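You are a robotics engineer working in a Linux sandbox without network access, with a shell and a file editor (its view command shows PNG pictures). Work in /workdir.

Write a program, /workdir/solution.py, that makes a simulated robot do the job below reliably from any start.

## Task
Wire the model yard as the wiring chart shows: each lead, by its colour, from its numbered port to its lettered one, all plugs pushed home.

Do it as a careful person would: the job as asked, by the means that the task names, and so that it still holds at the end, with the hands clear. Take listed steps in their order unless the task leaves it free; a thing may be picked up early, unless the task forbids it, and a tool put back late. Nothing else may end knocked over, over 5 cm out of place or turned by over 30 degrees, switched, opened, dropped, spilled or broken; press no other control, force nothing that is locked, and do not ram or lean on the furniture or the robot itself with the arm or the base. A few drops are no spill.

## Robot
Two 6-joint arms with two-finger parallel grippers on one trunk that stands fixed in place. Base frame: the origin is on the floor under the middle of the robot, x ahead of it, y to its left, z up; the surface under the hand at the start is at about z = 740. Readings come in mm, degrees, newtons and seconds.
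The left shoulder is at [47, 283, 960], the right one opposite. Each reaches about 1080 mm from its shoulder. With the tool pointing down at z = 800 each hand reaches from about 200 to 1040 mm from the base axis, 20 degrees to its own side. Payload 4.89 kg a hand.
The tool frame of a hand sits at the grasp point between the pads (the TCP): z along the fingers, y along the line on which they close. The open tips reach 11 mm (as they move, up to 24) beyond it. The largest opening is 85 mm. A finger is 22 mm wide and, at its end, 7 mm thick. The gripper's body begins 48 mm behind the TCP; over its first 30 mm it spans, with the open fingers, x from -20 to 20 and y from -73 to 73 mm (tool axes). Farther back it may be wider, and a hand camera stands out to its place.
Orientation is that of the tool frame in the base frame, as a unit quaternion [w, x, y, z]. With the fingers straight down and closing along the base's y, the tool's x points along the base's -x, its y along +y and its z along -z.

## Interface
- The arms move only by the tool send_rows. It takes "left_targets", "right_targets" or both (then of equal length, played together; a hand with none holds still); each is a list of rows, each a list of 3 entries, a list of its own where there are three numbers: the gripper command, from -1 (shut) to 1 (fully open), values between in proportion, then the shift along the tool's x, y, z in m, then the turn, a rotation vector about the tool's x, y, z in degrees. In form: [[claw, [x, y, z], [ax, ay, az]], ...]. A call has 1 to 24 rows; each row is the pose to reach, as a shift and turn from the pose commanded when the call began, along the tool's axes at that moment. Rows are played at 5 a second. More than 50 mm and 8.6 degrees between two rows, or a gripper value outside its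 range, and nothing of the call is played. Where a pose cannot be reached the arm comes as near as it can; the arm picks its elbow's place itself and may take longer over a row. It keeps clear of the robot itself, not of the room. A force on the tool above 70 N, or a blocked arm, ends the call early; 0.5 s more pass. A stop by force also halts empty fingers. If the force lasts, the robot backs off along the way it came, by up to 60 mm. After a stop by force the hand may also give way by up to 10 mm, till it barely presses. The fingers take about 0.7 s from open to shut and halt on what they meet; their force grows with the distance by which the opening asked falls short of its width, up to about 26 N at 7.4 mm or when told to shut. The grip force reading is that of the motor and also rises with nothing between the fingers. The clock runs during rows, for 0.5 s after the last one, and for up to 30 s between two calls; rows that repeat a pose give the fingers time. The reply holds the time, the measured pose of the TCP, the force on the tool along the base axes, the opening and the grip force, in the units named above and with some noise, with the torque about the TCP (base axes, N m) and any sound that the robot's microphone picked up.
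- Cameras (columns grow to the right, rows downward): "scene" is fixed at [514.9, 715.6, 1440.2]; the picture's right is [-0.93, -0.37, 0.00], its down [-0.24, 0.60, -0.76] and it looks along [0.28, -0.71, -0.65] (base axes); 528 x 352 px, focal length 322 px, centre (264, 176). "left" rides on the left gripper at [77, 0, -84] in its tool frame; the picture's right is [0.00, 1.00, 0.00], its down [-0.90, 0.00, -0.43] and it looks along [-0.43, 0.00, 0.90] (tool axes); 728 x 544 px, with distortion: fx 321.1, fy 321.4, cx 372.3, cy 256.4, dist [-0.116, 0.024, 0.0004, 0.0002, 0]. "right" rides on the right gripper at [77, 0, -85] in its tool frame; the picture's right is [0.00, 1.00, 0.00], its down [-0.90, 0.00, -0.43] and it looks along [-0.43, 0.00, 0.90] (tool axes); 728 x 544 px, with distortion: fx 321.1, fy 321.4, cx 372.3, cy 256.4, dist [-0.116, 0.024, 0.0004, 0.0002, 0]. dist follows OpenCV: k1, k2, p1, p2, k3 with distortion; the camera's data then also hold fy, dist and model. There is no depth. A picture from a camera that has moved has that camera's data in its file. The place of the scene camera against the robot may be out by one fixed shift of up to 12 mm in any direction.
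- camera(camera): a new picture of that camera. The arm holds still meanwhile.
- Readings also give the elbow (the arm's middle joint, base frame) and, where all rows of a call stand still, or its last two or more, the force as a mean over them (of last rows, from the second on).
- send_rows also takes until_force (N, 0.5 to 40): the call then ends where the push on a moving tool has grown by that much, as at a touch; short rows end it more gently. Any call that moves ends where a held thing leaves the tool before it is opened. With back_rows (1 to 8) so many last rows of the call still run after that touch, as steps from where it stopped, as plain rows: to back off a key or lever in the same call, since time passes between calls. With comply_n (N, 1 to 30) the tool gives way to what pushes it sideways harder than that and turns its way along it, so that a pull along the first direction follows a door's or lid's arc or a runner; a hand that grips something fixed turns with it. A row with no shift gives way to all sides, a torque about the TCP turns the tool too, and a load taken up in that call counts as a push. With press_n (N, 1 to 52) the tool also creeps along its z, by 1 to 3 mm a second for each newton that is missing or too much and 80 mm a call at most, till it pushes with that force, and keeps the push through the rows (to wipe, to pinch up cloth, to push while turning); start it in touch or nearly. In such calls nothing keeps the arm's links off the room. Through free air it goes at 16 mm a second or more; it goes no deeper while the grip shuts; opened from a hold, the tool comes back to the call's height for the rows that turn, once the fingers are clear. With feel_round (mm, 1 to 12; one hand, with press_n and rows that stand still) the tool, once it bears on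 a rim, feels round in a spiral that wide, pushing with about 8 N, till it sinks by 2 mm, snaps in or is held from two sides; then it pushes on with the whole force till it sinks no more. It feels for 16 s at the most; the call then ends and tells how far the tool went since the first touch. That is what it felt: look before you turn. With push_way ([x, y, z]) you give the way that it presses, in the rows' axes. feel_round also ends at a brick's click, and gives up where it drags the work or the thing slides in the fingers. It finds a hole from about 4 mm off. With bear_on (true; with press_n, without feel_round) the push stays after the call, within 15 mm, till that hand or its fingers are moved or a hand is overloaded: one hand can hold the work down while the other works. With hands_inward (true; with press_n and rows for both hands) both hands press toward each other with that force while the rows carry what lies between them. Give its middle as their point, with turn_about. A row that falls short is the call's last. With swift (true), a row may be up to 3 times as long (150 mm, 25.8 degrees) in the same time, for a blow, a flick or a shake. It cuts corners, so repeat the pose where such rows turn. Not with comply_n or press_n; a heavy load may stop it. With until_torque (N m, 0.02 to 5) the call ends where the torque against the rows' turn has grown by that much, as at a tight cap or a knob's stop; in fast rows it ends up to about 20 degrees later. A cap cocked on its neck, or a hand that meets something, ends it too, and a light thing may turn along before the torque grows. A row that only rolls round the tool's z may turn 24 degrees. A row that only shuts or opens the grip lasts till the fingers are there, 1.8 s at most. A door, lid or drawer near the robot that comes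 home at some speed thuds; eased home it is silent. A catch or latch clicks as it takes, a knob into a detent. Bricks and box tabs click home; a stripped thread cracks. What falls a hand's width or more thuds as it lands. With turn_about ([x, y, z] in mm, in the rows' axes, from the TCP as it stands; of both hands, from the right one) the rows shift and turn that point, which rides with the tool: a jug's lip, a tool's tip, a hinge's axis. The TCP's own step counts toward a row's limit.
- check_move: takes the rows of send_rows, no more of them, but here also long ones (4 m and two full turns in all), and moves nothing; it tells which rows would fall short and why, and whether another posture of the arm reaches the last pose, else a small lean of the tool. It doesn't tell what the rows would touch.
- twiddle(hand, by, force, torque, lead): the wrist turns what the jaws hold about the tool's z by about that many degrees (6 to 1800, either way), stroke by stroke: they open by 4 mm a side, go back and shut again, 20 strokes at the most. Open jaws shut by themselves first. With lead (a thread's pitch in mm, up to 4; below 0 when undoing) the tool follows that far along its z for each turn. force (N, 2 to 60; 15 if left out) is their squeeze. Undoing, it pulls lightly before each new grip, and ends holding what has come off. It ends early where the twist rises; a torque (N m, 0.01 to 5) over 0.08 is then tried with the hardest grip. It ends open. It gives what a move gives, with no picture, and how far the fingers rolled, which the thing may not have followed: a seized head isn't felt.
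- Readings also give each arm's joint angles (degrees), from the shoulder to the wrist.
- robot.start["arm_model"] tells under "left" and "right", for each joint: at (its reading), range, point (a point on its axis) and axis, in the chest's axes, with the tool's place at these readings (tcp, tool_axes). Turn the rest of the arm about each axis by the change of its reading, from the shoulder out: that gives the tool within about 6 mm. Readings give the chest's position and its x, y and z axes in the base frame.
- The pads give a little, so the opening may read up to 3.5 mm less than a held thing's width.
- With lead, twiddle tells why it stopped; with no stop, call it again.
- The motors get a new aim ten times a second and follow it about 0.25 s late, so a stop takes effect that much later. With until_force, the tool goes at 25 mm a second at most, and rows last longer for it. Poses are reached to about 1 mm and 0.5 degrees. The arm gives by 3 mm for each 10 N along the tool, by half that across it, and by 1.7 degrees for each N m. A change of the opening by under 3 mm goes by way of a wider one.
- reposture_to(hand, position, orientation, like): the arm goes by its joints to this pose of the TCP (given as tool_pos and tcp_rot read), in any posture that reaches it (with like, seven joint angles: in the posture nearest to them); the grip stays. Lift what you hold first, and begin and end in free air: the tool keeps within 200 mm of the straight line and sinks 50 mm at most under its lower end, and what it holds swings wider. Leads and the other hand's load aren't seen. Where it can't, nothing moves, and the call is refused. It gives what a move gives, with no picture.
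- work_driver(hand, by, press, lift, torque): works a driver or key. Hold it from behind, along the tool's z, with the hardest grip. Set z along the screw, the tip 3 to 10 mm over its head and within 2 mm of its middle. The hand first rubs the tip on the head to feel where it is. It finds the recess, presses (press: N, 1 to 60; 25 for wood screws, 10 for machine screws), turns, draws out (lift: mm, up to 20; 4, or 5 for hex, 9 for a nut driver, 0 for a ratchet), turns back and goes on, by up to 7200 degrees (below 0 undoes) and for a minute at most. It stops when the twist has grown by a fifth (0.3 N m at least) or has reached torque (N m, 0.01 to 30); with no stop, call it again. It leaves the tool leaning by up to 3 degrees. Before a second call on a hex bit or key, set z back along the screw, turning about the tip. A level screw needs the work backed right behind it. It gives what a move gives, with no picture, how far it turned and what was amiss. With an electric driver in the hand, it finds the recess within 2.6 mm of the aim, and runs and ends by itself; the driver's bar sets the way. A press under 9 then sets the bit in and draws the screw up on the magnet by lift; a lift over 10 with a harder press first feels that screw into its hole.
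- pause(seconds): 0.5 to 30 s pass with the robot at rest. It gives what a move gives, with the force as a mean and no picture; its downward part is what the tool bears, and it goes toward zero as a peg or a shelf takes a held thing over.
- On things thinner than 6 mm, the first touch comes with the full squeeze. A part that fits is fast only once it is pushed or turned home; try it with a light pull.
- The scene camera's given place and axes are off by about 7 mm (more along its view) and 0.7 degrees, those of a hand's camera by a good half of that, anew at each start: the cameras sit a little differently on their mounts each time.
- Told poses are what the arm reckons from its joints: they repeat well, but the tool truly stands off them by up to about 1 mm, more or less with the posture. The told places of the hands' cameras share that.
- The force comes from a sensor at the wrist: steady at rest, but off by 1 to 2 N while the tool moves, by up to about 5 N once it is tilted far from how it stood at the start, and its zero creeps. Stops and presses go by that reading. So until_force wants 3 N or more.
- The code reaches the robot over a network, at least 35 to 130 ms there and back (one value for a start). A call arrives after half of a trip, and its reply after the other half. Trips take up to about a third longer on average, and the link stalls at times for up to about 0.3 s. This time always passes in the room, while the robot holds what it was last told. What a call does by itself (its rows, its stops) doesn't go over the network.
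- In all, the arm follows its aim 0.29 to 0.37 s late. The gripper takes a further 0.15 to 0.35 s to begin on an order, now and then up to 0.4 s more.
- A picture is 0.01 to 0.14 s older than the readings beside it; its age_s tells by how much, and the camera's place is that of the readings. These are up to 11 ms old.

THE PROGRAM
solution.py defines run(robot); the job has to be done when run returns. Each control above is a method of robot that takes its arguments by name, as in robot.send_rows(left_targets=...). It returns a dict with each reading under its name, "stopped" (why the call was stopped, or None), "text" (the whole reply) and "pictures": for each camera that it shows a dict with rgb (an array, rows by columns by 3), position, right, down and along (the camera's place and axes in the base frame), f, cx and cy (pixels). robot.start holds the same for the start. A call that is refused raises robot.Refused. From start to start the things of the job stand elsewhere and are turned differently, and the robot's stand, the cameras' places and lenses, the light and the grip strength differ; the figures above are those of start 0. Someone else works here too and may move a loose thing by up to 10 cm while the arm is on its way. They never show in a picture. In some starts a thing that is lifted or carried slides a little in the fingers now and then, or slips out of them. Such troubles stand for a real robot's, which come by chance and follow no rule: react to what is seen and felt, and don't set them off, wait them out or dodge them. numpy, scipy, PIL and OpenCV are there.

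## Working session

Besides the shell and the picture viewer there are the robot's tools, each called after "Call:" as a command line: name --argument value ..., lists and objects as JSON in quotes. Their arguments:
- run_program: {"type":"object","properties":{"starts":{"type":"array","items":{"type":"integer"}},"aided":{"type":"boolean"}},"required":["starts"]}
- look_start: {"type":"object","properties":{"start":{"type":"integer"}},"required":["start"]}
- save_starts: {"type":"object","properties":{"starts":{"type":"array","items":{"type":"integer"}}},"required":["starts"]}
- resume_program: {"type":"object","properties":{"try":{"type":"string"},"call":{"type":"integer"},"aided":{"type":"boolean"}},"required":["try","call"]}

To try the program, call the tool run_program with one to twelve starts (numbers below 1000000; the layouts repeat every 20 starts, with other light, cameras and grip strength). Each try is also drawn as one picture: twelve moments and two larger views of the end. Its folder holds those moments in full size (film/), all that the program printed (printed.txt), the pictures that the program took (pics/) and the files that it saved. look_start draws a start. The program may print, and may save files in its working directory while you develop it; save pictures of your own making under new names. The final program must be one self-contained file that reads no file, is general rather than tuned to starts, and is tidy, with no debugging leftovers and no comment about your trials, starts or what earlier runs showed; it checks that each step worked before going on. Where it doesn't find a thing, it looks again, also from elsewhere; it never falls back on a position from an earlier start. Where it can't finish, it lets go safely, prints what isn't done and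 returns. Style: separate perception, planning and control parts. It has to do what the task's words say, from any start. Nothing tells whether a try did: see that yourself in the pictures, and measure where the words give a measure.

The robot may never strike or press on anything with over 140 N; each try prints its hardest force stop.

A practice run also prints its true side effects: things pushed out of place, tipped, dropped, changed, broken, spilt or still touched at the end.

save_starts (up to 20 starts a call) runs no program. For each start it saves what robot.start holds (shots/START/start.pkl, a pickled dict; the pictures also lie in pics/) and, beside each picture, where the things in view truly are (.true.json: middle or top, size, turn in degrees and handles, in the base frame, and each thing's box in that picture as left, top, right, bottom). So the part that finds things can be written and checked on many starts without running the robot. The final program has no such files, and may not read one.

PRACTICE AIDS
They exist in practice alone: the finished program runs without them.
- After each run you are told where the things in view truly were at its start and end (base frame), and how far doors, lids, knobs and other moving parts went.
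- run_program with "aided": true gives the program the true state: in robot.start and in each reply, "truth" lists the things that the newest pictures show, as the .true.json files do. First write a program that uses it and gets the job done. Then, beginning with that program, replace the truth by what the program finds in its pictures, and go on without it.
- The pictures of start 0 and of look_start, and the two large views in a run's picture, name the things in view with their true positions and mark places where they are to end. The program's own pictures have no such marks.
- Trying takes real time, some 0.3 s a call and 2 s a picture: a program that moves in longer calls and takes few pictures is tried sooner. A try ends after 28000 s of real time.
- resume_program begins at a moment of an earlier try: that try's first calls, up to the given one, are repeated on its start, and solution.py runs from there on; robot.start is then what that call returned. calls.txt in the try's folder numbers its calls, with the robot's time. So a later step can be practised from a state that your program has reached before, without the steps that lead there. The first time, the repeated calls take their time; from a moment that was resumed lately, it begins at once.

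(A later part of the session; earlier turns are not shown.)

```bash
cd /workdir && ls && cat build.sh && wc -l src/*.py dev.py && cat src/a_common.py src/b_camera.py
```

```text
base.py
build.sh
cam.py
dbg.py
dev.py
e1.py
e2.py
e3.py
e4.py
ex.py
mm.py
mont.py
old
pics
rep.py
runs
shots
sol.py
solution.py
src
start0
t.py
t2.py
t_cal.py
t_chart.py
t_col.py
t_ring.py
v
cat src/[a-z]_*.py > sol.py; cat sol.py dev.py > solution.py
   90 src/a_common.py
   57 src/b_camera.py
  119 src/c_ports.py
  104 src/d_chart.py
  161 src/e_leads.py
  333 src/h_plan.py
  118 src/m_control.py
   99 src/n_skills.py
  160 src/p_job.py
   60 dev.py
 1301 total
"""Wires a model yard as its wall chart shows.

Lengths are in mm and angles in degrees, in the robot's base frame.
The file has four parts: perception, planning, control, and the job that joins them.
"""
from collections import Counter
from contextlib import contextmanager
from dataclasses import dataclass, replace
from functools import cached_property
from itertools import permutations, product

import cv2
import numpy as np
from scipy import ndimage
from scipy.optimize import least_squares, linear_sum_assignment
from scipy.spatial.transform import Rotation

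AHEAD, LEFT, UP = np.eye(3)
TABLE_Z = 740.0

# The row of ports: each one's distance to the left of the middle of the control panel.
PORTS = {"A": 300, "B": 260, "C": 220, "D": 180,
         "1": 108, "2": 72, "3": 36, "4": 0, "5": -36, "6": -72, "7": -108,
         "E": -190, "F": -230, "G": -270}
PORT_HEIGHT = 33.0
RING_RADII = (3.2, 7.6)
BOX_MARGIN = 32.0      # from an outer port to the end of its box
YARD_GAP = 65.0        # from the face of the boxes back to the yard

# The leads. A plug is a square body with a pin in front and a tapering boot behind.
HUES = {"red": (-25, 9), "orange": (9, 33), "yellow": (33, 72),
        "green": (95, 160), "blue": (200, 243), "purple": (243, 300)}
COLOURS = (*HUES, "white")
PLUG_WIDTH = 14.0
PLUG_LENGTH = 28.0
BOOT_LENGTH = 8.0


def unit(v):
    return np.asarray(v, float) / np.linalg.norm(v)


def wrap(angle):
    return (angle + 180.0) % 360.0 - 180.0


def turn(axis, angle):
    return cv2.Rodrigues(np.radians(angle) * axis)[0]


def heading(yaw):
    return np.array([np.cos(np.radians(yaw)), np.sin(np.radians(yaw)), 0.0])


def bearing(vector):
    return np.degrees(np.arctan2(vector[1], vector[0]))


def distance(a, b):
    """The distance between two points as seen from above."""
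    return float(np.hypot(a[0] - b[0], a[1] - b[1]))


@dataclass(frozen=True)
class Pose:
    """A hand's pose: fingers down, their tips leaning towards the heading yaw, the camera behind them."""
    position: np.ndarray
    yaw: float = 0.0
    lean: float = 0.0
    roll: float = 0.0

    @cached_property
    def rotation(self):
        return turn(UP, self.yaw) @ turn(AHEAD, self.roll) @ turn(LEFT, 180 - self.lean)

    @property
    def angles(self):
        return np.array([self.yaw, self.lean, self.roll])

    def shifted(self, step):
        return replace(self, position=self.position + step)

    def at_height(self, z):
        return self.shifted((z - self.position[2]) * UP)

    def towards(self, other, share):
        return Pose(self.position + share * (other.position - self.position),
                    *(self.angles + share * (other.angles - self.angles)))


# ======================================================================================
# Perception
# ======================================================================================

class View:
    """A picture with its camera. mount corrects the told camera pose (shift, rotation vector)."""

    def __init__(self, picture, mount=np.zeros(6)):
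        self.picture = picture
        self.rgb = picture["rgb"]
        u, _, vt = np.linalg.svd(np.array([picture[k] for k in ("right", "down", "along")], float).T)
        told = u @ vt
        self.centre = np.asarray(picture["position"], float) + told @ mount[:3]
        self.axes = told @ Rotation.from_rotvec(mount[3:], degrees=True).as_matrix()
        self.matrix = np.array([[picture["f"], 0, picture["cx"]],
                                [0, picture.get("fy", picture["f"]), picture["cy"]], [0, 0, 1.0]])
        self.dist = np.asarray(picture.get("dist", np.zeros(5)), float)

    def project(self, points):
        q = (np.asarray(points, float) - self.centre) @ self.axes
        depth = np.maximum(q[..., 2], 1e-3)
        x, y = q[..., 0] / depth, q[..., 1] / depth
        r2 = np.minimum(x * x + y * y, 4.0)
        k1, k2, p1, p2, k3 = self.dist
        gain = 1 + r2 * (k1 + r2 * (k2 + r2 * k3))
        u = x * gain + 2 * p1 * x * y + p2 * (r2 + 2 * x * x)
        v = y * gain + p1 * (r2 + 2 * y * y) + 2 * p2 * x * y
        return np.stack([self.matrix[0, 0] * u + self.matrix[0, 2],
                         self.matrix[1, 1] * v + self.matrix[1, 2]], -1)

    def rays(self, pixels):
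        flat = np.asarray(pixels, float).reshape(-1, 1, 2)
        criteria = (cv2.TERM_CRITERIA_COUNT, 20, 0)
        xy = cv2.undistortPointsIter(flat, self.matrix, self.dist, None, None, criteria).reshape(-1, 2)
        return np.c_[xy, np.ones(len(xy))] @ self.axes.T

    def on_plane(self, pixels, origin, normal):
        rays = self.rays(pixels)
        return self.centre + rays * ((origin - self.centre) @ normal / (rays @ normal))[:, None]

    def sample(self, image, points):
        """Values of an image that is aligned with the picture at a 2-D array of points."""
        return sample_pixels(image, self.project(points))

    def grey(self):
        return self.rgb.astype(np.float32).mean(2)


def sample_pixels(image, pixels):
    pixels = np.clip(pixels, -10, 5000).astype(np.float32)
    return cv2.remap(image, pixels, None, cv2.INTER_LINEAR, borderMode=cv2.BORDER_CONSTANT)


def plane_grid(origin, row_axis, rows, column_axis, columns):
    return origin + np.multiply.outer(rows, row_axis)[:, None] + np.multiply.outer(columns, column_axis)[None]
```

```bash
cd /workdir && cat src/h_plan.py
```

```text
# ======================================================================================
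# Planning
# ======================================================================================

FINGER_REACH = 23.7    # how far the nearly shut fingertips reach beyond the tool's centre point
PLUG_LEAN = 10.0
CARRY_HEIGHT = 100.0   # of a hand that carries a plug over the table and the wired leads
HANG = 470.0           # the height of a hand at which the lead that it holds by a plug just touches the table
HEADROOM = 45.0        # how much higher a hanging lead is carried
LANE_LENGTH = 430.0    # from plug to plug of a lead that is laid out straight
LOOP_REACH = 235.0     # how far from the boxes a wired lead may lie


class Workspace:
    """What an arm can reach."""
    STRETCH, SIDE_OFFSET, WRIST_OFFSET, HAND_LENGTH = 817.0, 127.0, 100.0, 242.0
    WRIST_RANGE, SHOULDER_ROOM = 166.0, 288.0

    def __init__(self, start, side):
        self.sign = 1 if side == "left" else -1
        self.shoulders = {name: np.add(start["chest position"], start["arm_model"][name]["point"][0])
                          for name in ("left", "right")}
        self.shoulder = self.shoulders[side]

    def wrist(self, pose):
        return pose.position - self.HAND_LENGTH * pose.rotation[:, 2]

    def slack(self, pose):
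        """How much of the arm's length is left over."""
        arm = self.wrist(pose) - self.shoulder
        ahead = np.sqrt(max(arm[0] ** 2 + arm[1] ** 2 - self.SIDE_OFFSET ** 2, 0))
        return self.STRETCH - np.hypot(ahead - self.WRIST_OFFSET, arm[2])

    def middle_yaw(self, pose):
        """The yaw that the hand has in this place with the wrist in the middle of its range."""
        arm = self.wrist(pose) - self.shoulder
        return bearing(arm) + self.sign * np.degrees(np.arcsin(min(self.SIDE_OFFSET / np.hypot(*arm[:2]), 1)))

    def reaches(self, *poses):
        return all(self.slack(pose) > 22 and abs(pose.yaw - self.middle_yaw(pose)) < self.WRIST_RANGE + 5
                   and all(distance(self.wrist(pose), s) > self.SHOULDER_ROOM for s in self.shoulders.values())
                   for pose in poses)

    def eased(self, pose):
        """The pose with its yaw cut to the range of the wrist."""
        middle = self.middle_yaw(pose)
        return replace(pose, yaw=np.clip(pose.yaw, middle - self.WRIST_RANGE, middle + self.WRIST_RANGE))

    def unwound(self, pose):
        """The same pose, or nearly, with its yaw counted within the range of the wrist."""
        middle = self.middle_yaw(pose)
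        return self.eased(replace(pose, yaw=middle + wrap(pose.yaw - middle)))

    def nearest(self, pose):
        """The pose, drawn in as far as is needed to reach it."""
        handy = replace(pose, position=np.r_[self.shoulder[:2] + (420, -120 * self.sign), pose.position[2]])
        return next((p for p in (self.eased(pose.towards(handy, share)) for share in np.linspace(0, 1, 21))
                     if self.reaches(p)), handy)


def plug_grip(centre, yaw):
    """The hand that holds a plug by its body, the fingertips a little short of the plug's underside."""
    return Pose(centre - 5.8 * heading(yaw) + 21.5 * UP, yaw, PLUG_LEAN)


def seat_grip(row, port):
    """The hand that holds a plug which is home in a port; a held plug hangs a little low."""
    return plug_grip(row.port(port) - PLUG_LENGTH / 2 * row.inward + 1.3 * UP, row.yaw)


def port_approach(row, port):
    return seat_grip(row, port).shifted(-31 * row.inward).at_height(row.table + CARRY_HEIGHT)


def cord_grip(point, yaw):
    """The hand whose fingertips stand on the table on both sides of a cord."""
    return Pose(point + FINGER_REACH * UP, yaw)


def close_look(grip):
    """The hand whose camera looks nearly straight down on what is to be gripped."""
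    return Pose(grip.position + 33 * heading(grip.yaw) + 102 * UP, grip.yaw)


def laying(touchdown, end):
    """Stations that lower a hanging lead and lay it out, nearly taut all the while, behind the hand."""
    drop, run = (touchdown.position - end.position) * UP, (end.position - touchdown.position) * (1, 1, 0)
    return [touchdown.shifted(HEADROOM * UP)] + [
        replace(touchdown.towards(end, 1 - np.cos(a)), position=touchdown.position + np.sin(a) * run + (np.cos(a) - 1) * drop)
        for a in np.radians(np.arange(0, 91, 15))]


def covered(table, layer, centre, yaw, ahead, aside):
    return table.patch(layer, centre, yaw, np.arange(*ahead), np.arange(*aside)).sum()


def plug_is_clear(table, plug):
    """Whether the fingers would take hold of this plug alone."""
    place = plug.centre, plug.yaw
    own = table.evidence[plug.colour]
    return (covered(table, table.scenery, *place, (-22, 18), (-55, 56)) < 20
            and covered(table, table.clutter(plug.colour), *place, (-18, 15), (-20, 21)) < 25
            and covered(table, own, *place, (-14, 10), (15, 22)) < 25
            and covered(table, own, *place, (-14, 10), (-21, -14)) < 25)


def clear_cord(table, colour):
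    """The places, with their headings, where the fingers would take hold of this cord alone."""
    clutter, own = table.clutter(colour), table.evidence[colour]
    scenery = table.scenery.astype(np.float32)
    return [place for place in table.cord(colour)
            if covered(table, scenery, *place, (-16, 17), (-30, 31)) < 20
            and covered(table, clutter, *place, (-14, 15), (-15, 16)) < 8
            and covered(table, own, *place, (-12, 13), (10, 17)) < 12
            and covered(table, own, *place, (-12, 13), (-16, -9)) < 12]


@dataclass
class Step:
    """Take a lead by a plug or by its cord, lift it, and bring it to a port or lay it down elsewhere."""
    side: str
    colour: str
    plug: Plug | None
    grip: Pose
    lift: list[Pose]
    lay: list[Pose]
    port: str | None
    cost: float

    @property
    def resting(self):
        """Where the lead is put down if the step fails on the way."""
        if len(self.lay) == 1:
            return self.grip
        end = self.lay[-1].at_height(self.grip.position[2])
        return end.shifted(-LOOP_REACH * heading(end.yaw)) if self.port else end


class Memory:
    """What has been done and tried so far."""

    def __init__(self):
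        self.filled = {}
        self.moves = Counter()
        self.failures = []

    def failed_at(self, colour, point):
        return sum(c == colour and distance(p, point) < 14 for c, p in self.failures)


class Planner:
    """Chooses the next step from a map of the table.

    Leads that slide over each other get tangled, so each is lifted clear by one plug, the uppermost first.
    A wired lead loops over the table in front of its ports; the loose leads that lie there are first parked
    in lanes at the back. Costs count roughly in extra steps.
    """
    BURYING_COST = 5.0

    def __init__(self, table, wiring, workspaces, memory):
        self.table, self.row, self.wiring = table, table.row, wiring
        self.workspaces, self.memory = workspaces, memory
        self.open_ports = {colour: sorted(set(ports) - set(memory.filled), key=PORTS.get)
                           for colour, ports in wiring.items() if set(ports) - set(memory.filled)}
        self.plugs = {colour: table.plugs(colour)[:len(ports)] for colour, ports in self.open_ports.items()}
        self.free_plugs = {colour: [plug for plug in plugs if plug_is_clear(table, plug)
                                    and memory.failed_at(colour, plug.centre) < 2]
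                           for colour, plugs in self.plugs.items()}
        self.points = {colour: table.points(colour) for colour in self.open_ports}
        self.burial = {colour: 0.6 * min(table.cuts(colour), 3) for colour in self.open_ports}
        self.parkings = {}

    def next_step(self):
        plans = [plan for plan in map(self.plan, self.open_ports) if plan]
        return min(plans, key=lambda plan: plan[0])[1] if plans else None

    def plan(self, colour):
        """The cost of getting a lead wired, and the first step to that end."""
        if self.started(colour):
            step = self.last_plug(colour) or self.freeing(colour)
            return step and (step.cost - 5, step)
        plan = self.first_plug(colour)
        if plan:
            return plan
        step = self.parking(colour) or self.freeing(colour)
        return step and (step.cost + 1.5, step)

    def started(self, colour):
        return len(self.open_ports[colour]) == 1

    def on_table(self, out, along):
        """The middle of a plug that lies there."""
        return self.row.point(out, along, PLUG_WIDTH / 2)

    def with_arm(self, colour, plug, grip, peel, lay, port, cost):
        """The step with the arm that reaches all of it best, if any does."""
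        steps = []
        for side, workspace in self.workspaces.items():
            start = workspace.unwound(grip)
            poses = [start, close_look(start), *lay] + ([seat_grip(self.row, port)] if port else [])
            if workspace.reaches(*poses):
                lift = [workspace.nearest(replace(start, position=point)) for point in peel]
                step = Step(side, colour, plug, start, [start.shifted(45 * UP), *lift], lay, port, cost)
                steps.append((min(map(workspace.slack, poses)), step))
        return max(steps, key=lambda choice: choice[0])[1] if steps else None

    def flight(self, plug, landing, end, port, cost):
        """The step that peels a lead off the table by a plug and sets its other plug down on the landing."""
        points = self.points[plug.colour]
        middle = points.mean(0) if len(points) else plug.centre
        tail = next((other.centre for other in self.plugs[plug.colour] if other is not plug), middle)
        peel = [np.r_[point[:2], self.row.table + height]
                for point, height in ((middle, HANG / 2), (tail, HANG - 20), (tail, HANG + HEADROOM))]
        touchdown = Pose(np.r_[landing[:2], self.row.table + HANG], bearing(end.position - landing), PLUG_LEAN)
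        return self.with_arm(plug.colour, plug, plug_grip(plug.centre, plug.yaw), peel, laying(touchdown, end), port, cost)

    def wrong_way(self, plug, to_left):
        """The cost of making this plug a lead's left or right end, against the bend that its cord has kept."""
        others = [other for other in self.plugs[plug.colour] if other is not plug]
        if not others or not len(self.points[plug.colour]):
            return 0.5
        bulge = np.cross(others[0].centre - plug.centre, self.points[plug.colour].mean(0) - plug.centre)[2]
        return 0.0 if (bulge < 0) == to_left else 2.0

    # -- wiring

    def reaches_port(self, plug, port):
        grip = plug_grip(plug.centre, plug.yaw)
        return any(w.reaches(grip, close_look(grip), seat_grip(self.row, port)) for w in self.workspaces.values())

    def last_plug(self, colour):
        port, = self.open_ports[colour]
        for plug in self.free_plugs[colour]:
            return self.with_arm(colour, plug, plug_grip(plug.centre, plug.yaw),
                                 [np.r_[plug.centre[:2], self.row.table + CARRY_HEIGHT]],
                                 [port_approach(self.row, port)], port, 0.0)
        return None

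    def first_plug(self, colour):
        """The cheapest way to start on a lead: its cost, and the step itself or one that clears the way."""
        fixed = [other for other in COLOURS if other not in self.open_ports or self.started(other)]
        room = self.table.room(np.max([self.table.scenery] + [self.table.pieces(other) > 0 for other in fixed], axis=0))
        options = []
        for plug, (port, other_port) in product(self.free_plugs[colour], permutations(self.open_ports[colour])):
            way = np.sign(PORTS[other_port] - PORTS[port])
            for reach, angle in product((340, 375, 410), (15, 25, 35, 45, 55)):
                tail = Plug(colour, self.on_table(0, PORTS[port]) + reach * heading(self.row.yaw + way * (180 - angle)),
                            self.row.yaw + way * (180 - angle), 1.0)
                if self.reaches_port(tail, other_port):
                    clearing = [self.parking(other) for other in self.in_the_way(colour, port, tail.centre)]
                    cost = (self.burial[colour] + self.wrong_way(plug, way < 0) + abs(angle - 40) / 100
                            + (410 - reach) / 400 + np.interp(room([tail.centre])[0], (30, 75), (3, 0))
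                            + sum(min(step.cost, self.BURYING_COST) if step else self.BURYING_COST for step in clearing))
                    options.append((cost, plug, tail.centre, port, clearing))
        for cost, plug, landing, port, clearing in sorted(options, key=lambda option: option[0]):
            step = self.flight(plug, landing, port_approach(self.row, port), port, cost)
            if step:
                worthwhile = [other for other in clearing if other and other.cost < self.BURYING_COST]
                return cost, min(worthwhile, key=lambda other: other.cost, default=step)
        return None

    def in_the_way(self, colour, port, landing):
        """The other loose leads that this one would come to lie on."""
        corners = [self.row.port(name) for name in self.wiring[colour]]
        corners += [self.row.point(LOOP_REACH - 20, PORTS[port]), *(landing + 30 * heading(a) for a in range(0, 360, 90))]
        outline = cv2.convexHull(np.array(corners, np.float32)[:, :2].copy())
        return [other for other, points in self.points.items() if other != colour and not self.started(other)
                and sum(cv2.pointPolygonTest(outline, point, True) > -20 for point in points[::3, :2].tolist()) > 1]

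    # -- making room

    def parking(self, colour):
        """The step that lays a loose lead out in a lane at the back of the table."""
        if colour not in self.parkings:
            room = self.table.room(self.table.clutter(colour) > 0.5)
            options = []
            for plug, way, out, along in product(self.free_plugs[colour], (1, -1), range(455, 270, -15), range(-240, 241, 30)):
                landing, head = (self.on_table(out, along + side * way * LANE_LENGTH / 2) for side in (-1, 1))
                lane = np.linspace(landing, head, 15) - np.outer(np.interp(range(15), (0, 7, 14), (0, 35, 0)), self.row.inward)
                cost = (1 + 1.5 * self.memory.moves[colour] + self.burial[colour] + self.wrong_way(plug, way > 0) / 2
                        + np.interp(room([landing, head]), (25, 60), (1.5, 0)).sum() + 2 * np.mean(room(lane) < 25)
                        + (455 - out) / 150 + abs(along) / 600)
                options.append((cost, plug, landing, plug_grip(head + 20 * UP, self.row.yaw + 90 * way)))
            steps = (self.flight(plug, landing, end, None, cost) for cost, plug, landing, end in
                     sorted(options, key=lambda option: option[0]) if self.can_start_from(colour, landing, end.position))
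            self.parkings[colour] = next(filter(None, steps), None)
        return self.parkings[colour]

    def can_start_from(self, colour, *ends):
        """Whether the arm on the side of a lead's ports reaches that end of a lane."""
        side = "left" if sum(PORTS[port] for port in self.wiring[colour]) > 0 else "right"
        workspace = self.workspaces[side]
        grip = plug_grip(max(ends, key=lambda end: workspace.sign * self.row.along(end)), self.row.yaw + 90 * workspace.sign)
        return workspace.reaches(grip, close_look(grip))

    def freeing(self, colour):
        """The step that takes a lead by its cord and lays a plug down where the fingers can get at it."""
        places = [place for place in clear_cord(self.table, colour) if not self.memory.failed_at(colour, place[0])]
        if not places:
            return None
        sockets = [self.row.port(port) for port in self.wiring[colour] if port in self.memory.filled]
        holds = []
        for plug in self.plugs[colour]:
            behind = [(point, yaw) for point, yaw in places if 45 < distance(point, plug.centre) < 170
                      and abs(wrap(bearing(plug.centre - point) - plug.yaw)) < 50]
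            if behind:
                point, yaw = min(behind, key=lambda place: abs(distance(place[0], plug.centre) - 65))
                anchor = next(iter(sockets + [other.centre for other in self.plugs[colour] if other is not plug]),
                              self.points[colour].mean(0))
                holds.append((2.0, point, yaw, plug.centre, anchor))
        anchor = next(iter(sockets), self.on_table(0, self.row.along(self.points[colour].mean(0))))
        point, yaw = max(places, key=lambda place: distance(place[0], anchor))
        holds.append((4.0, point, yaw, point + 150 * unit((point - anchor) * (1, 1, 0)), anchor))

        room = self.table.room(self.table.clutter(colour) > 0.5)
        options = []
        for (cost, point, yaw, tip, anchor), out, along in product(holds, range(250, 441, 25), range(-350, 351, 25)):
            landing, length = self.on_table(out, along), distance(point, tip)
            if length + 130 < distance(landing, anchor) < 390:
                yaw += 180 * (heading(yaw) @ (tip - point) > 0)
                inward = bearing(anchor - landing)
                head = landing + (length + 10) * heading(inward)
                cost += (1.5 * self.memory.moves[colour] + np.interp(room([landing, head]), (25, 70), (2, 0)).sum()
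                         + abs(wrap(inward - yaw)) / 200 + distance(point, head) / 500 + length / 200)
                options.append((cost, point, yaw, landing, head, inward, length))
        for (cost, point, yaw, landing, head, inward, length), flip in product(sorted(options, key=lambda o: o[0]), (0, 180)):
            height = self.row.table + FINGER_REACH + length + PLUG_LENGTH / 2
            lay = laying(Pose(np.r_[landing[:2], height], wrap(inward + flip)),
                         cord_grip(np.r_[head[:2], self.row.table + 12], wrap(inward + flip)))
            step = self.with_arm(colour, None, cord_grip(point, yaw + flip), [np.r_[point[:2], height + HEADROOM]], lay, None, cost)
            if step and abs(step.grip.yaw - lay[0].yaw) <= 180:
                return step
        return None
```

```bash
cd /workdir && cat src/m_control.py src/n_skills.py
```

```text
# ======================================================================================
# Control
# ======================================================================================

class Setback(Exception):
    """A step didn't go as planned."""


class Arm:
    """One arm with its gripper and camera."""
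    ROWS_PER_CALL, ROWS_PER_SECOND, TURN_PER_ROW = 24, 5, 8.0
    FULL_OPENING = 85.0

    def __init__(self, robot, side):
        self.robot, self.side = robot, side
        self.sign = 1 if side == "left" else -1
        self.workspace = Workspace(robot.start, side)
        self.reply = robot.start
        self.opening = self.FULL_OPENING
        self.mount = np.zeros(6)
        self.row = None
        self.sounds = []
        self.aim = Pose(self.position)
        self.aim = self.measured()

    def reading(self, name):
        return np.asarray(self.reply[f"{self.side}_{name}"], float)

    @property
    def position(self):
        return self.reading("tool_pos")

    @property
    def width(self):
        return float(self.reading("width"))

    def measured(self):
        rotation = Rotation.from_quat(np.roll(self.reading("tcp_rot"), -1)).as_matrix() @ np.diag([-1.0, 1.0, -1.0])
        yaw, roll, tilt = Rotation.from_matrix(rotation).as_euler("ZXY", degrees=True)
        return Pose(self.position, self.aim.yaw + wrap(yaw - self.aim.yaw), -tilt, roll)

    def mirrored(self, step):
        """A step of the left arm as this arm takes it."""
        return step * (1, self.sign, 1)

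    def look(self):
        return View(self.robot.camera(camera=self.side)["pictures"][self.side], self.mount)

    def take(self, reply):
        self.reply = reply
        for line in reply["text"].splitlines():
            if line.startswith("heard:"):
                self.sounds += line.replace(",", " ").split()[1:]

    def play(self, poses, **options):
        """Plays poses as rows. Returns why they were stopped, or None."""
        claw = float(np.clip(2 * self.opening / self.FULL_OPENING - 1, -1, 1))
        for first in range(0, len(poses), self.ROWS_PER_CALL):
            chunk, start = poses[first:first + self.ROWS_PER_CALL], self.aim
            axes = start.rotation.T
            rows = [[claw, (axes @ (pose.position - start.position) / 1000).tolist(),
                     Rotation.from_matrix(axes @ pose.rotation).as_rotvec(degrees=True).tolist()] for pose in chunk]
            try:
                self.take(self.robot.send_rows(**{f"{self.side}_targets": rows}, **options))
            except self.robot.Refused as refusal:
                raise Setback(f"a move of the {self.side} arm was refused: {refusal}") from refusal
            self.aim = chunk[-1]
            stop = self.reply["stopped"]
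            if stop:
                passed = [a.towards(b, s) for a, b in zip([start] + chunk, chunk) for s in np.linspace(0, 1, 21)]
                on_line = min(passed, key=lambda pose: np.linalg.norm(pose.position - self.position))
                self.aim = on_line if "on the row's line" in stop else self.measured()
                return stop
        return None

    def path(self, stations, speed):
        """Rows that lead through the stations, starting and ending gently."""
        stations = [self.aim, *stations]
        ends = np.cumsum([0] + [max(np.linalg.norm(b.position - a.position) * self.ROWS_PER_SECOND / speed,
                                    np.abs(b.angles - a.angles).sum() / self.TURN_PER_ROW, 1e-3)
                                for a, b in zip(stations, stations[1:])])
        steps = np.ones(int(ends[-1]) + (2 if ends[-1] > 1 else 1))
        steps[[0, -1]] = 0.5
        poses = []
        for place in np.interp(np.cumsum(steps) / steps.sum() * ends[-1], ends, np.arange(len(stations))):
            k = min(int(place), len(stations) - 2)
            poses.append(stations[k].towards(stations[k + 1], place - k))
        return poses

    def move(self, *stations, speed=230.0, rest=0):
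        """Goes through the stations; rest adds so many rows at a standstill."""
        stop = self.play(self.path(stations, speed) + [stations[-1]] * rest)
        if stop or np.linalg.norm(self.position - self.aim.position) > 12:
            self.settle()
            raise Setback(f"the {self.side} arm didn't get through: {stop or 'it fell short'}")

    def settle(self):
        """Lets the arm come to rest in free air and reckons from where it stands."""
        self.take(self.robot.pause(seconds=0.5))
        self.aim = self.measured()

    def place(self, *stations, speed=230.0):
        """Like move, but ends right on the last station, which must be in free air."""
        self.move(*stations, speed=speed, rest=2)
        goal, reached = stations[-1], self.measured()
        if np.linalg.norm(reached.position - goal.position) > 0.7 or np.abs(reached.angles - goal.angles).max() > 0.6:
            self.settle()
            self.move(goal, speed=60, rest=1)

    def feel(self, *stations, force, speed=25.0):
        """Goes through the stations until the push has grown by the force. Returns whether it did."""
        return self.play(self.path(stations, speed), until_force=force) is not None

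    def grip(self, opening):
        self.opening = opening
        self.play([self.aim] * 3)


class Hand(Arm):
    """What an arm does with plugs and cords."""
    PLUG_OPENING, CORD_OPENING = 26.0, 18.0

    def over(self, pose, height):
        return pose.at_height(self.row.table + height)

    def go_home(self, along=270.0, sidestep=np.zeros(3)):
        """Rises, opens and goes to where the camera overlooks this side of the table."""
        if self.aim.position[2] < self.row.table + 120:
            self.move(self.over(self.aim, 130))
        home = Pose(self.row.point(280, self.sign * along, 460) + self.mirrored(sidestep), self.row.yaw)
        if self.opening < self.FULL_OPENING or np.linalg.norm(home.position - self.aim.position) > 5:
            self.opening = self.FULL_OPENING
            self.move(home, rest=1)

    def look_at_ports(self, sidestep):
        self.move(Pose(self.row.point(10, self.sign * 150, 200) + self.mirrored(sidestep), self.row.yaw), rest=2)
        return TableMap([self.look()], self.row, outs=(0, 150), alongs=(-340, 340), height=PORT_HEIGHT + 3)

    def look_closely(self, grip, filled):
        self.move(self.workspace.eased(close_look(grip)), rest=2)
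        return TableMap.round_point(self.look(), self.row, filled, grip.position)

    def pick_plug(self, expected, planned, filled):
        self.opening = self.PLUG_OPENING
        table = self.look_closely(planned, filled)
        plug = min(table.plugs(expected.colour), key=lambda p: distance(p.centre, expected.centre), default=None)
        if plug is None or distance(plug.centre, expected.centre) > 20 or abs(wrap(plug.yaw - expected.yaw)) > 25:
            raise Setback(f"the {expected.colour} plug is not where it was")
        if not plug_is_clear(table, plug):
            raise Setback(f"the {plug.colour} plug is hemmed in")
        grip = self.workspace.eased(plug_grip(plug.centre, planned.yaw + wrap(plug.yaw - planned.yaw)))
        self.place(grip.shifted(50 * UP), grip.shifted(16 * UP))
        if self.feel(grip, force=8):
            raise Setback(f"the fingers met something beside the {plug.colour} plug")
        self.grip(0)
        if abs(self.width - PLUG_WIDTH) > 1.2:
            raise Setback(f"the fingers closed to {self.width} mm on the {plug.colour} plug")

    def pick_cord(self, colour, planned, filled):
        self.opening = self.CORD_OPENING
        table = self.look_closely(planned, filled)
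        place = min(clear_cord(table, colour), key=lambda p: distance(p[0], planned.position), default=None)
        if place is None or distance(place[0], planned.position) > 20:
            raise Setback(f"the {colour} cord can't be taken where it was")
        grip = self.workspace.eased(cord_grip(place[0], planned.yaw + wrap(2 * (place[1] - planned.yaw)) / 2))
        self.place(grip.shifted(40 * UP), grip.shifted(8 * UP))
        self.feel(grip.shifted(-4 * UP), force=4, speed=10)
        self.move(self.aim.at_height(self.position[2] + 0.7))
        self.grip(0)
        if not 0.7 < self.width < 5.5:
            raise Setback(f"the fingers closed to {self.width} mm on the {colour} cord")

    def carry(self, lift, lay):
        """Lifts what is held and brings it over to where it is to be laid, lets it swing out and lays it."""
        self.move(*lift, speed=140)
        self.move(lay[0], speed=150, rest=4 if lay[1:] else 0)
        if lay[1:]:
            self.move(*lay[1:], speed=140)

    def push_home(self, port):
        """Brings the held plug down to a port and pushes it in until it snaps."""
        inward = self.row.inward
        seat = seat_grip(self.row, port)
        ready = seat.shifted(-16 * inward)
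        self.place(port_approach(self.row, port), ready.shifted(15 * UP), ready, speed=120)
        for rise in (0, 3, -3, 6, -6, 9):
            if rise:
                self.place(ready.at_height(self.aim.position[2]), ready.shifted(rise * UP), speed=40)
            if abs(self.width - PLUG_WIDTH) > 2:
                raise Setback(f"the plug for port {port} has slipped")
            snaps = self.sounds.count("snap")
            for depth in (6, 12):
                blocked = self.feel(seat.shifted(depth * inward + rise * UP), force=20, speed=15)
                if self.sounds.count("snap") > snaps:
                    return
                if blocked:
                    break
        self.move(self.aim.shifted(-25 * inward), speed=40)
        raise Setback(f"the plug doesn't go into port {port}")

    def set_down(self):
        """Lowers what is held until it, or the fingertips, meet the table."""
        self.feel(self.over(self.aim, FINGER_REACH + 4), force=5)

    def let_go(self):
        self.grip(min(self.width + 12, self.PLUG_OPENING - 2))
        self.move(self.aim.shifted(60 * UP - 10 * heading(self.aim.yaw)), speed=120)

    def back_out(self, resting):
        """After a setback: lays what is still held down in a resting pose, and lets go."""
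        try:
            if self.opening == 0 and self.width > 0.7 and self.position[2] > self.row.table + 40:
                self.move(self.over(self.aim, max(CARRY_HEIGHT, self.position[2] - self.row.table)),
                          self.over(resting, CARRY_HEIGHT), resting.shifted(20 * UP), speed=140)
                self.set_down()
        finally:
            self.grip(self.PLUG_OPENING)
```

```bash
cd /workdir && cat src/p_job.py dev.py
```

```text
# ======================================================================================
# The job
# ======================================================================================

# Views of the ports that calibrate the left hand's camera; the right hand takes their mirror images.
# Each is (place along the row, distance, yaw, lean, roll). The last one faces the labels.
CALIBRATION_VIEWS = ((130, 300, 0, 15, 0), (130, 250, -40, 28, 0), (160, 230, 0, 30, 20),
                     (150, 250, 35, 28, 0), (100, 230, 0, 30, -20), (60, 250, 0, 42, 0))
CAMERA_PLACE, CAMERA_SIGHT = np.array([77.0, 0.0, -84.0]), unit([-0.35, 0.0, 0.94])

# How far a viewpoint is moved (ahead, to the hand's own side, up) each time that a look has to be repeated.
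SIDESTEPS = np.array([(0, 0, 0), (30, -45, 10), (-35, 45, 25), (-20, -20, 45)], float)


class Job:
    MOST_STEPS = 60

    def __init__(self, robot):
        self.hands = {side: Hand(robot, side) for side in ("left", "right")}
        self.row = None
        self.wiring = None
        self.memory = Memory()

    # -- looking

    def survey(self, sidestep):
        """Finds the ports, calibrates both cameras on them and reads the chart."""
        for hand in self.hands.values():
            hand.move(Pose(np.array([500.0, hand.sign * 240, 1000]) + hand.mirrored(sidestep), 0, 15), rest=1)
        self.row = find_row([hand.look() for hand in self.hands.values()])
        if self.row is None:
            raise Setback("the ports can't be found")
        left, right = self.hands.values()
        left.row = right.row = self.row
        right.go_home(400)
        labels = self.calibrate_camera(left, sidestep)
        left.go_home(400)
        labels.update(self.calibrate_camera(right, sidestep))
        self.row = Row((left.row.origin + right.row.origin) / 2, (left.row.yaw + right.row.yaw) / 2)
        right.move(Pose(self.row.point(130, -30, 280) + right.mirrored(sidestep), self.row.yaw, 80), rest=1)
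        self.wiring = read_chart(right.look(), right.row, labels)
        right.go_home()
        if self.wiring is None:
            raise Setback("the chart can't be read")

    def calibrate_camera(self, hand, sidestep):
        """Returns the labels of the ports on the hand's own side."""
        pictures = []
        for along, reach, yaw, lean, roll in CALIBRATION_VIEWS:
            pose = Pose(self.row.point(0, hand.sign * along, 30) + hand.mirrored(sidestep) / 2,
                        self.row.yaw + hand.sign * yaw, lean, hand.sign * roll)
            hand.move(pose.shifted(-pose.rotation @ (CAMERA_PLACE + reach * CAMERA_SIGHT)), rest=2)
            pictures.append(hand.look().picture)
        mount, row, misfit = calibrate(pictures, self.row)
        if misfit > 0.9:
            raise Setback(f"the {hand.side} camera doesn't see the ports well")
        hand.mount, hand.row = mount, row
        return {name: port_label(View(pictures[-1], mount), row, name)
                for name, along in PORTS.items() if hand.sign * along >= 0}

    def overview(self, sidestep):
        self.withdraw(sidestep)
        return TableMap([hand.look() for hand in self.hands.values()], self.row, self.memory.filled)

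    def inspect(self):
        """Looks at the ports from close by and forgets the plugs that are no longer in them."""
        self.withdraw()
        for hand in self.hands.values():
            doubtful = {port: colour for port, colour in self.memory.filled.items() if hand.sign * (PORTS[port] + 1) > 0}
            for sidestep in SIDESTEPS[:3]:
                if doubtful:
                    table = hand.look_at_ports(sidestep)
                    doubtful = {port: colour for port, colour in doubtful.items() if not table.holds(port, colour)}
            for port, colour in doubtful.items():
                print(f"the {colour} plug has come out of port {port}")
                del self.memory.filled[port]
            hand.sounds.clear()
            hand.go_home()

    # -- working

    def withdraw(self, sidestep=SIDESTEPS[0]):
        for hand in sorted(self.hands.values(), key=lambda hand: hand.aim.position[2]):
            hand.go_home(sidestep=sidestep)

    def make_room(self, step):
        other = self.hands["right" if step.side == "left" else "left"]
        farthest = max(other.sign * self.row.along(pose.position) for pose in (step.grip, *step.lift, *step.lay))
        if farthest > -70:
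            other.go_home(min(farthest + 360, 480 if other.side == "right" else 620))

    def carry_out(self, step):
        hand, memory = self.hands[step.side], self.memory
        try:
            self.make_room(step)
            if step.plug:
                hand.pick_plug(step.plug, step.grip, memory.filled)
            else:
                hand.pick_cord(step.colour, step.grip, memory.filled)
            hand.carry(step.lift, step.lay)
            if step.port:
                hand.push_home(step.port)
                memory.filled[step.port] = step.colour
                memory.moves[step.colour] = 0
            else:
                hand.set_down()
                memory.moves[step.colour] += 1
            hand.let_go()
        except Setback as setback:
            print(setback)
            memory.failures.append((step.colour, step.grip.position))
            if step.port not in memory.filled:
                hand.back_out(step.resting)

    def undone(self):
        return [f"{colour} in port {port}" for colour, ports in self.wiring.items()
                for port in ports if port not in self.memory.filled]

    def wire(self):
        """Works step by step, choosing each from a fresh look, until an inspection finds every plug home."""
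        workspaces = {side: hand.workspace for side, hand in self.hands.items()}
        misses = 0
        for _ in range(self.MOST_STEPS):
            with reported():
                if not self.undone() or any("pop" in hand.sounds for hand in self.hands.values()):
                    self.inspect()
                if not self.undone() or misses == 2 * len(SIDESTEPS):
                    return
                table = self.overview(SIDESTEPS[misses % len(SIDESTEPS)])
                step = Planner(table, self.wiring, workspaces, self.memory).next_step()
                if step:
                    misses = 0
                    self.carry_out(step)
                else:
                    misses += 1
                    self.memory.failures.clear()


@contextmanager
def reported():
    """Prints a setback and goes on."""
    try:
        yield
    except Setback as setback:
        print(setback)


def run(robot):
    job = Job(robot)
    for sidestep in SIDESTEPS:
        if job.wiring is None:
            with reported():
                job.survey(sidestep)
    if job.wiring is None:
        print("not done: no lead is wired")
        return
    job.wire()
    with reported():
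        job.withdraw()
    print("not done: " + ", ".join(job.undone()) if job.undone() else "all leads are wired")


# ---- development hooks ----
import pickle as _pickle
_LOG=open('log.txt','w')
def log(*a): print(*a,file=_LOG,flush=True)
_N=[0]
_BGR={'red':(0,0,255),'orange':(0,130,255),'yellow':(0,230,230),'green':(0,200,0),'blue':(255,80,0),'purple':(220,0,160),'white':(255,255,255)}
def _draw(m,plugs=(),marks=()):
    a=np.clip(m.image*140,0,255).astype('u1')[...,::-1].copy()
    for p in plugs:
        h,l=heading(p.yaw),heading(p.yaw+90)
        q=m.cell(np.array([p.centre+h*u+l*v for u,v in[(-16,-9),(14,-9),(26,0),(14,9),(-16,9)]]))
        cv2.polylines(a,[np.round(q*16).astype('i4')],True,(255,255,0) if plug_is_clear(m,p) else (0,0,0),1,cv2.LINE_AA,4)
    for pt,yaw in marks:
        q=m.cell(np.array([pt+heading(yaw+90)*15,pt-heading(yaw+90)*15]))
        cv2.polylines(a,[np.round(q*16).astype('i4')],False,(255,0,255),3,cv2.LINE_AA,4)
    return a[:,::-1].copy()
_ns=Planner.next_step
def _next(self):
    s=_ns(self);_N[0]+=1;r=self.row
    def oa(p): return f'({r.out(p):.0f},{r.along(p):.0f})'
    if s is None: d='None';marks=[]
    else:
        d=f'{s.side[0].upper()} {s.colour} {"plug" if s.plug else "CORD"} {oa(s.grip.position)} y{s.grip.yaw:.0f} c{s.cost:.1f} -> '+(f'{oa(s.lay[0].position)} ' if s.lay[1:] else '')+(s.port or oa(s.lay[-1].position))
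        marks=[(p.position,p.yaw) for p in (s.grip,s.lay[0],s.lay[-1])]
    log('STEP',_N[0],d)
    im=_draw(self.table,[p for v in self.plugs.values() for p in v],marks)
    cv2.putText(im,f'{_N[0]} {d}',(10,595),0,1.0,(255,255,255),2);cv2.imwrite(f'map{_N[0]:02d}.jpg',im)
    return s
Planner.next_step=_next
_take=Arm.take
def _t(self,reply):
    _take(self,reply);h=self.side;self.robot_calls=getattr(self,'robot_calls',0)
    _C[0]+=1
    heard=[l for l in reply['text'].splitlines() if l.startswith('heard')]
    if reply['stopped'] or heard or self.opening==0: log('  ',_C[0],h,reply['t'],reply[h+'_tool_pos'],'F',reply[h+'_ft_force'],'w',reply[h+'_width'],'TOUCH' if 'as was asked' in (reply['stopped'] or '') else reply['stopped'],heard)
Arm.take=_t
_C=[0]
_look=Arm.look
def _l(self):
    _C[0]+=1;return _look(self)
Arm.look=_l
_sv=Job.survey
def _s(self,*a):
    _sv(self,*a)
    _pickle.dump({s:(h.mount,h.row.origin,h.row.yaw) for s,h in self.hands.items()},open('cal.pkl','wb'))
    log(self.wiring,[(h.mount.round(1),h.row.origin.round(1),round(h.row.yaw,2)) for h in self.hands.values()])
Job.survey=_s
_cal=calibrate
def calibrate(*a):
    r=_cal(*a);log('misfit',round(r[2],2));return r
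_si=Setback.__init__
def _i(self,*a): _si(self,*a);log('SETBACK',*a)
Setback.__init__=_i
_run=run
def run(robot):
    import traceback
    try: _run(robot)
    except Exception: log(traceback.format_exc());print(traceback.format_exc()[-600:])
```

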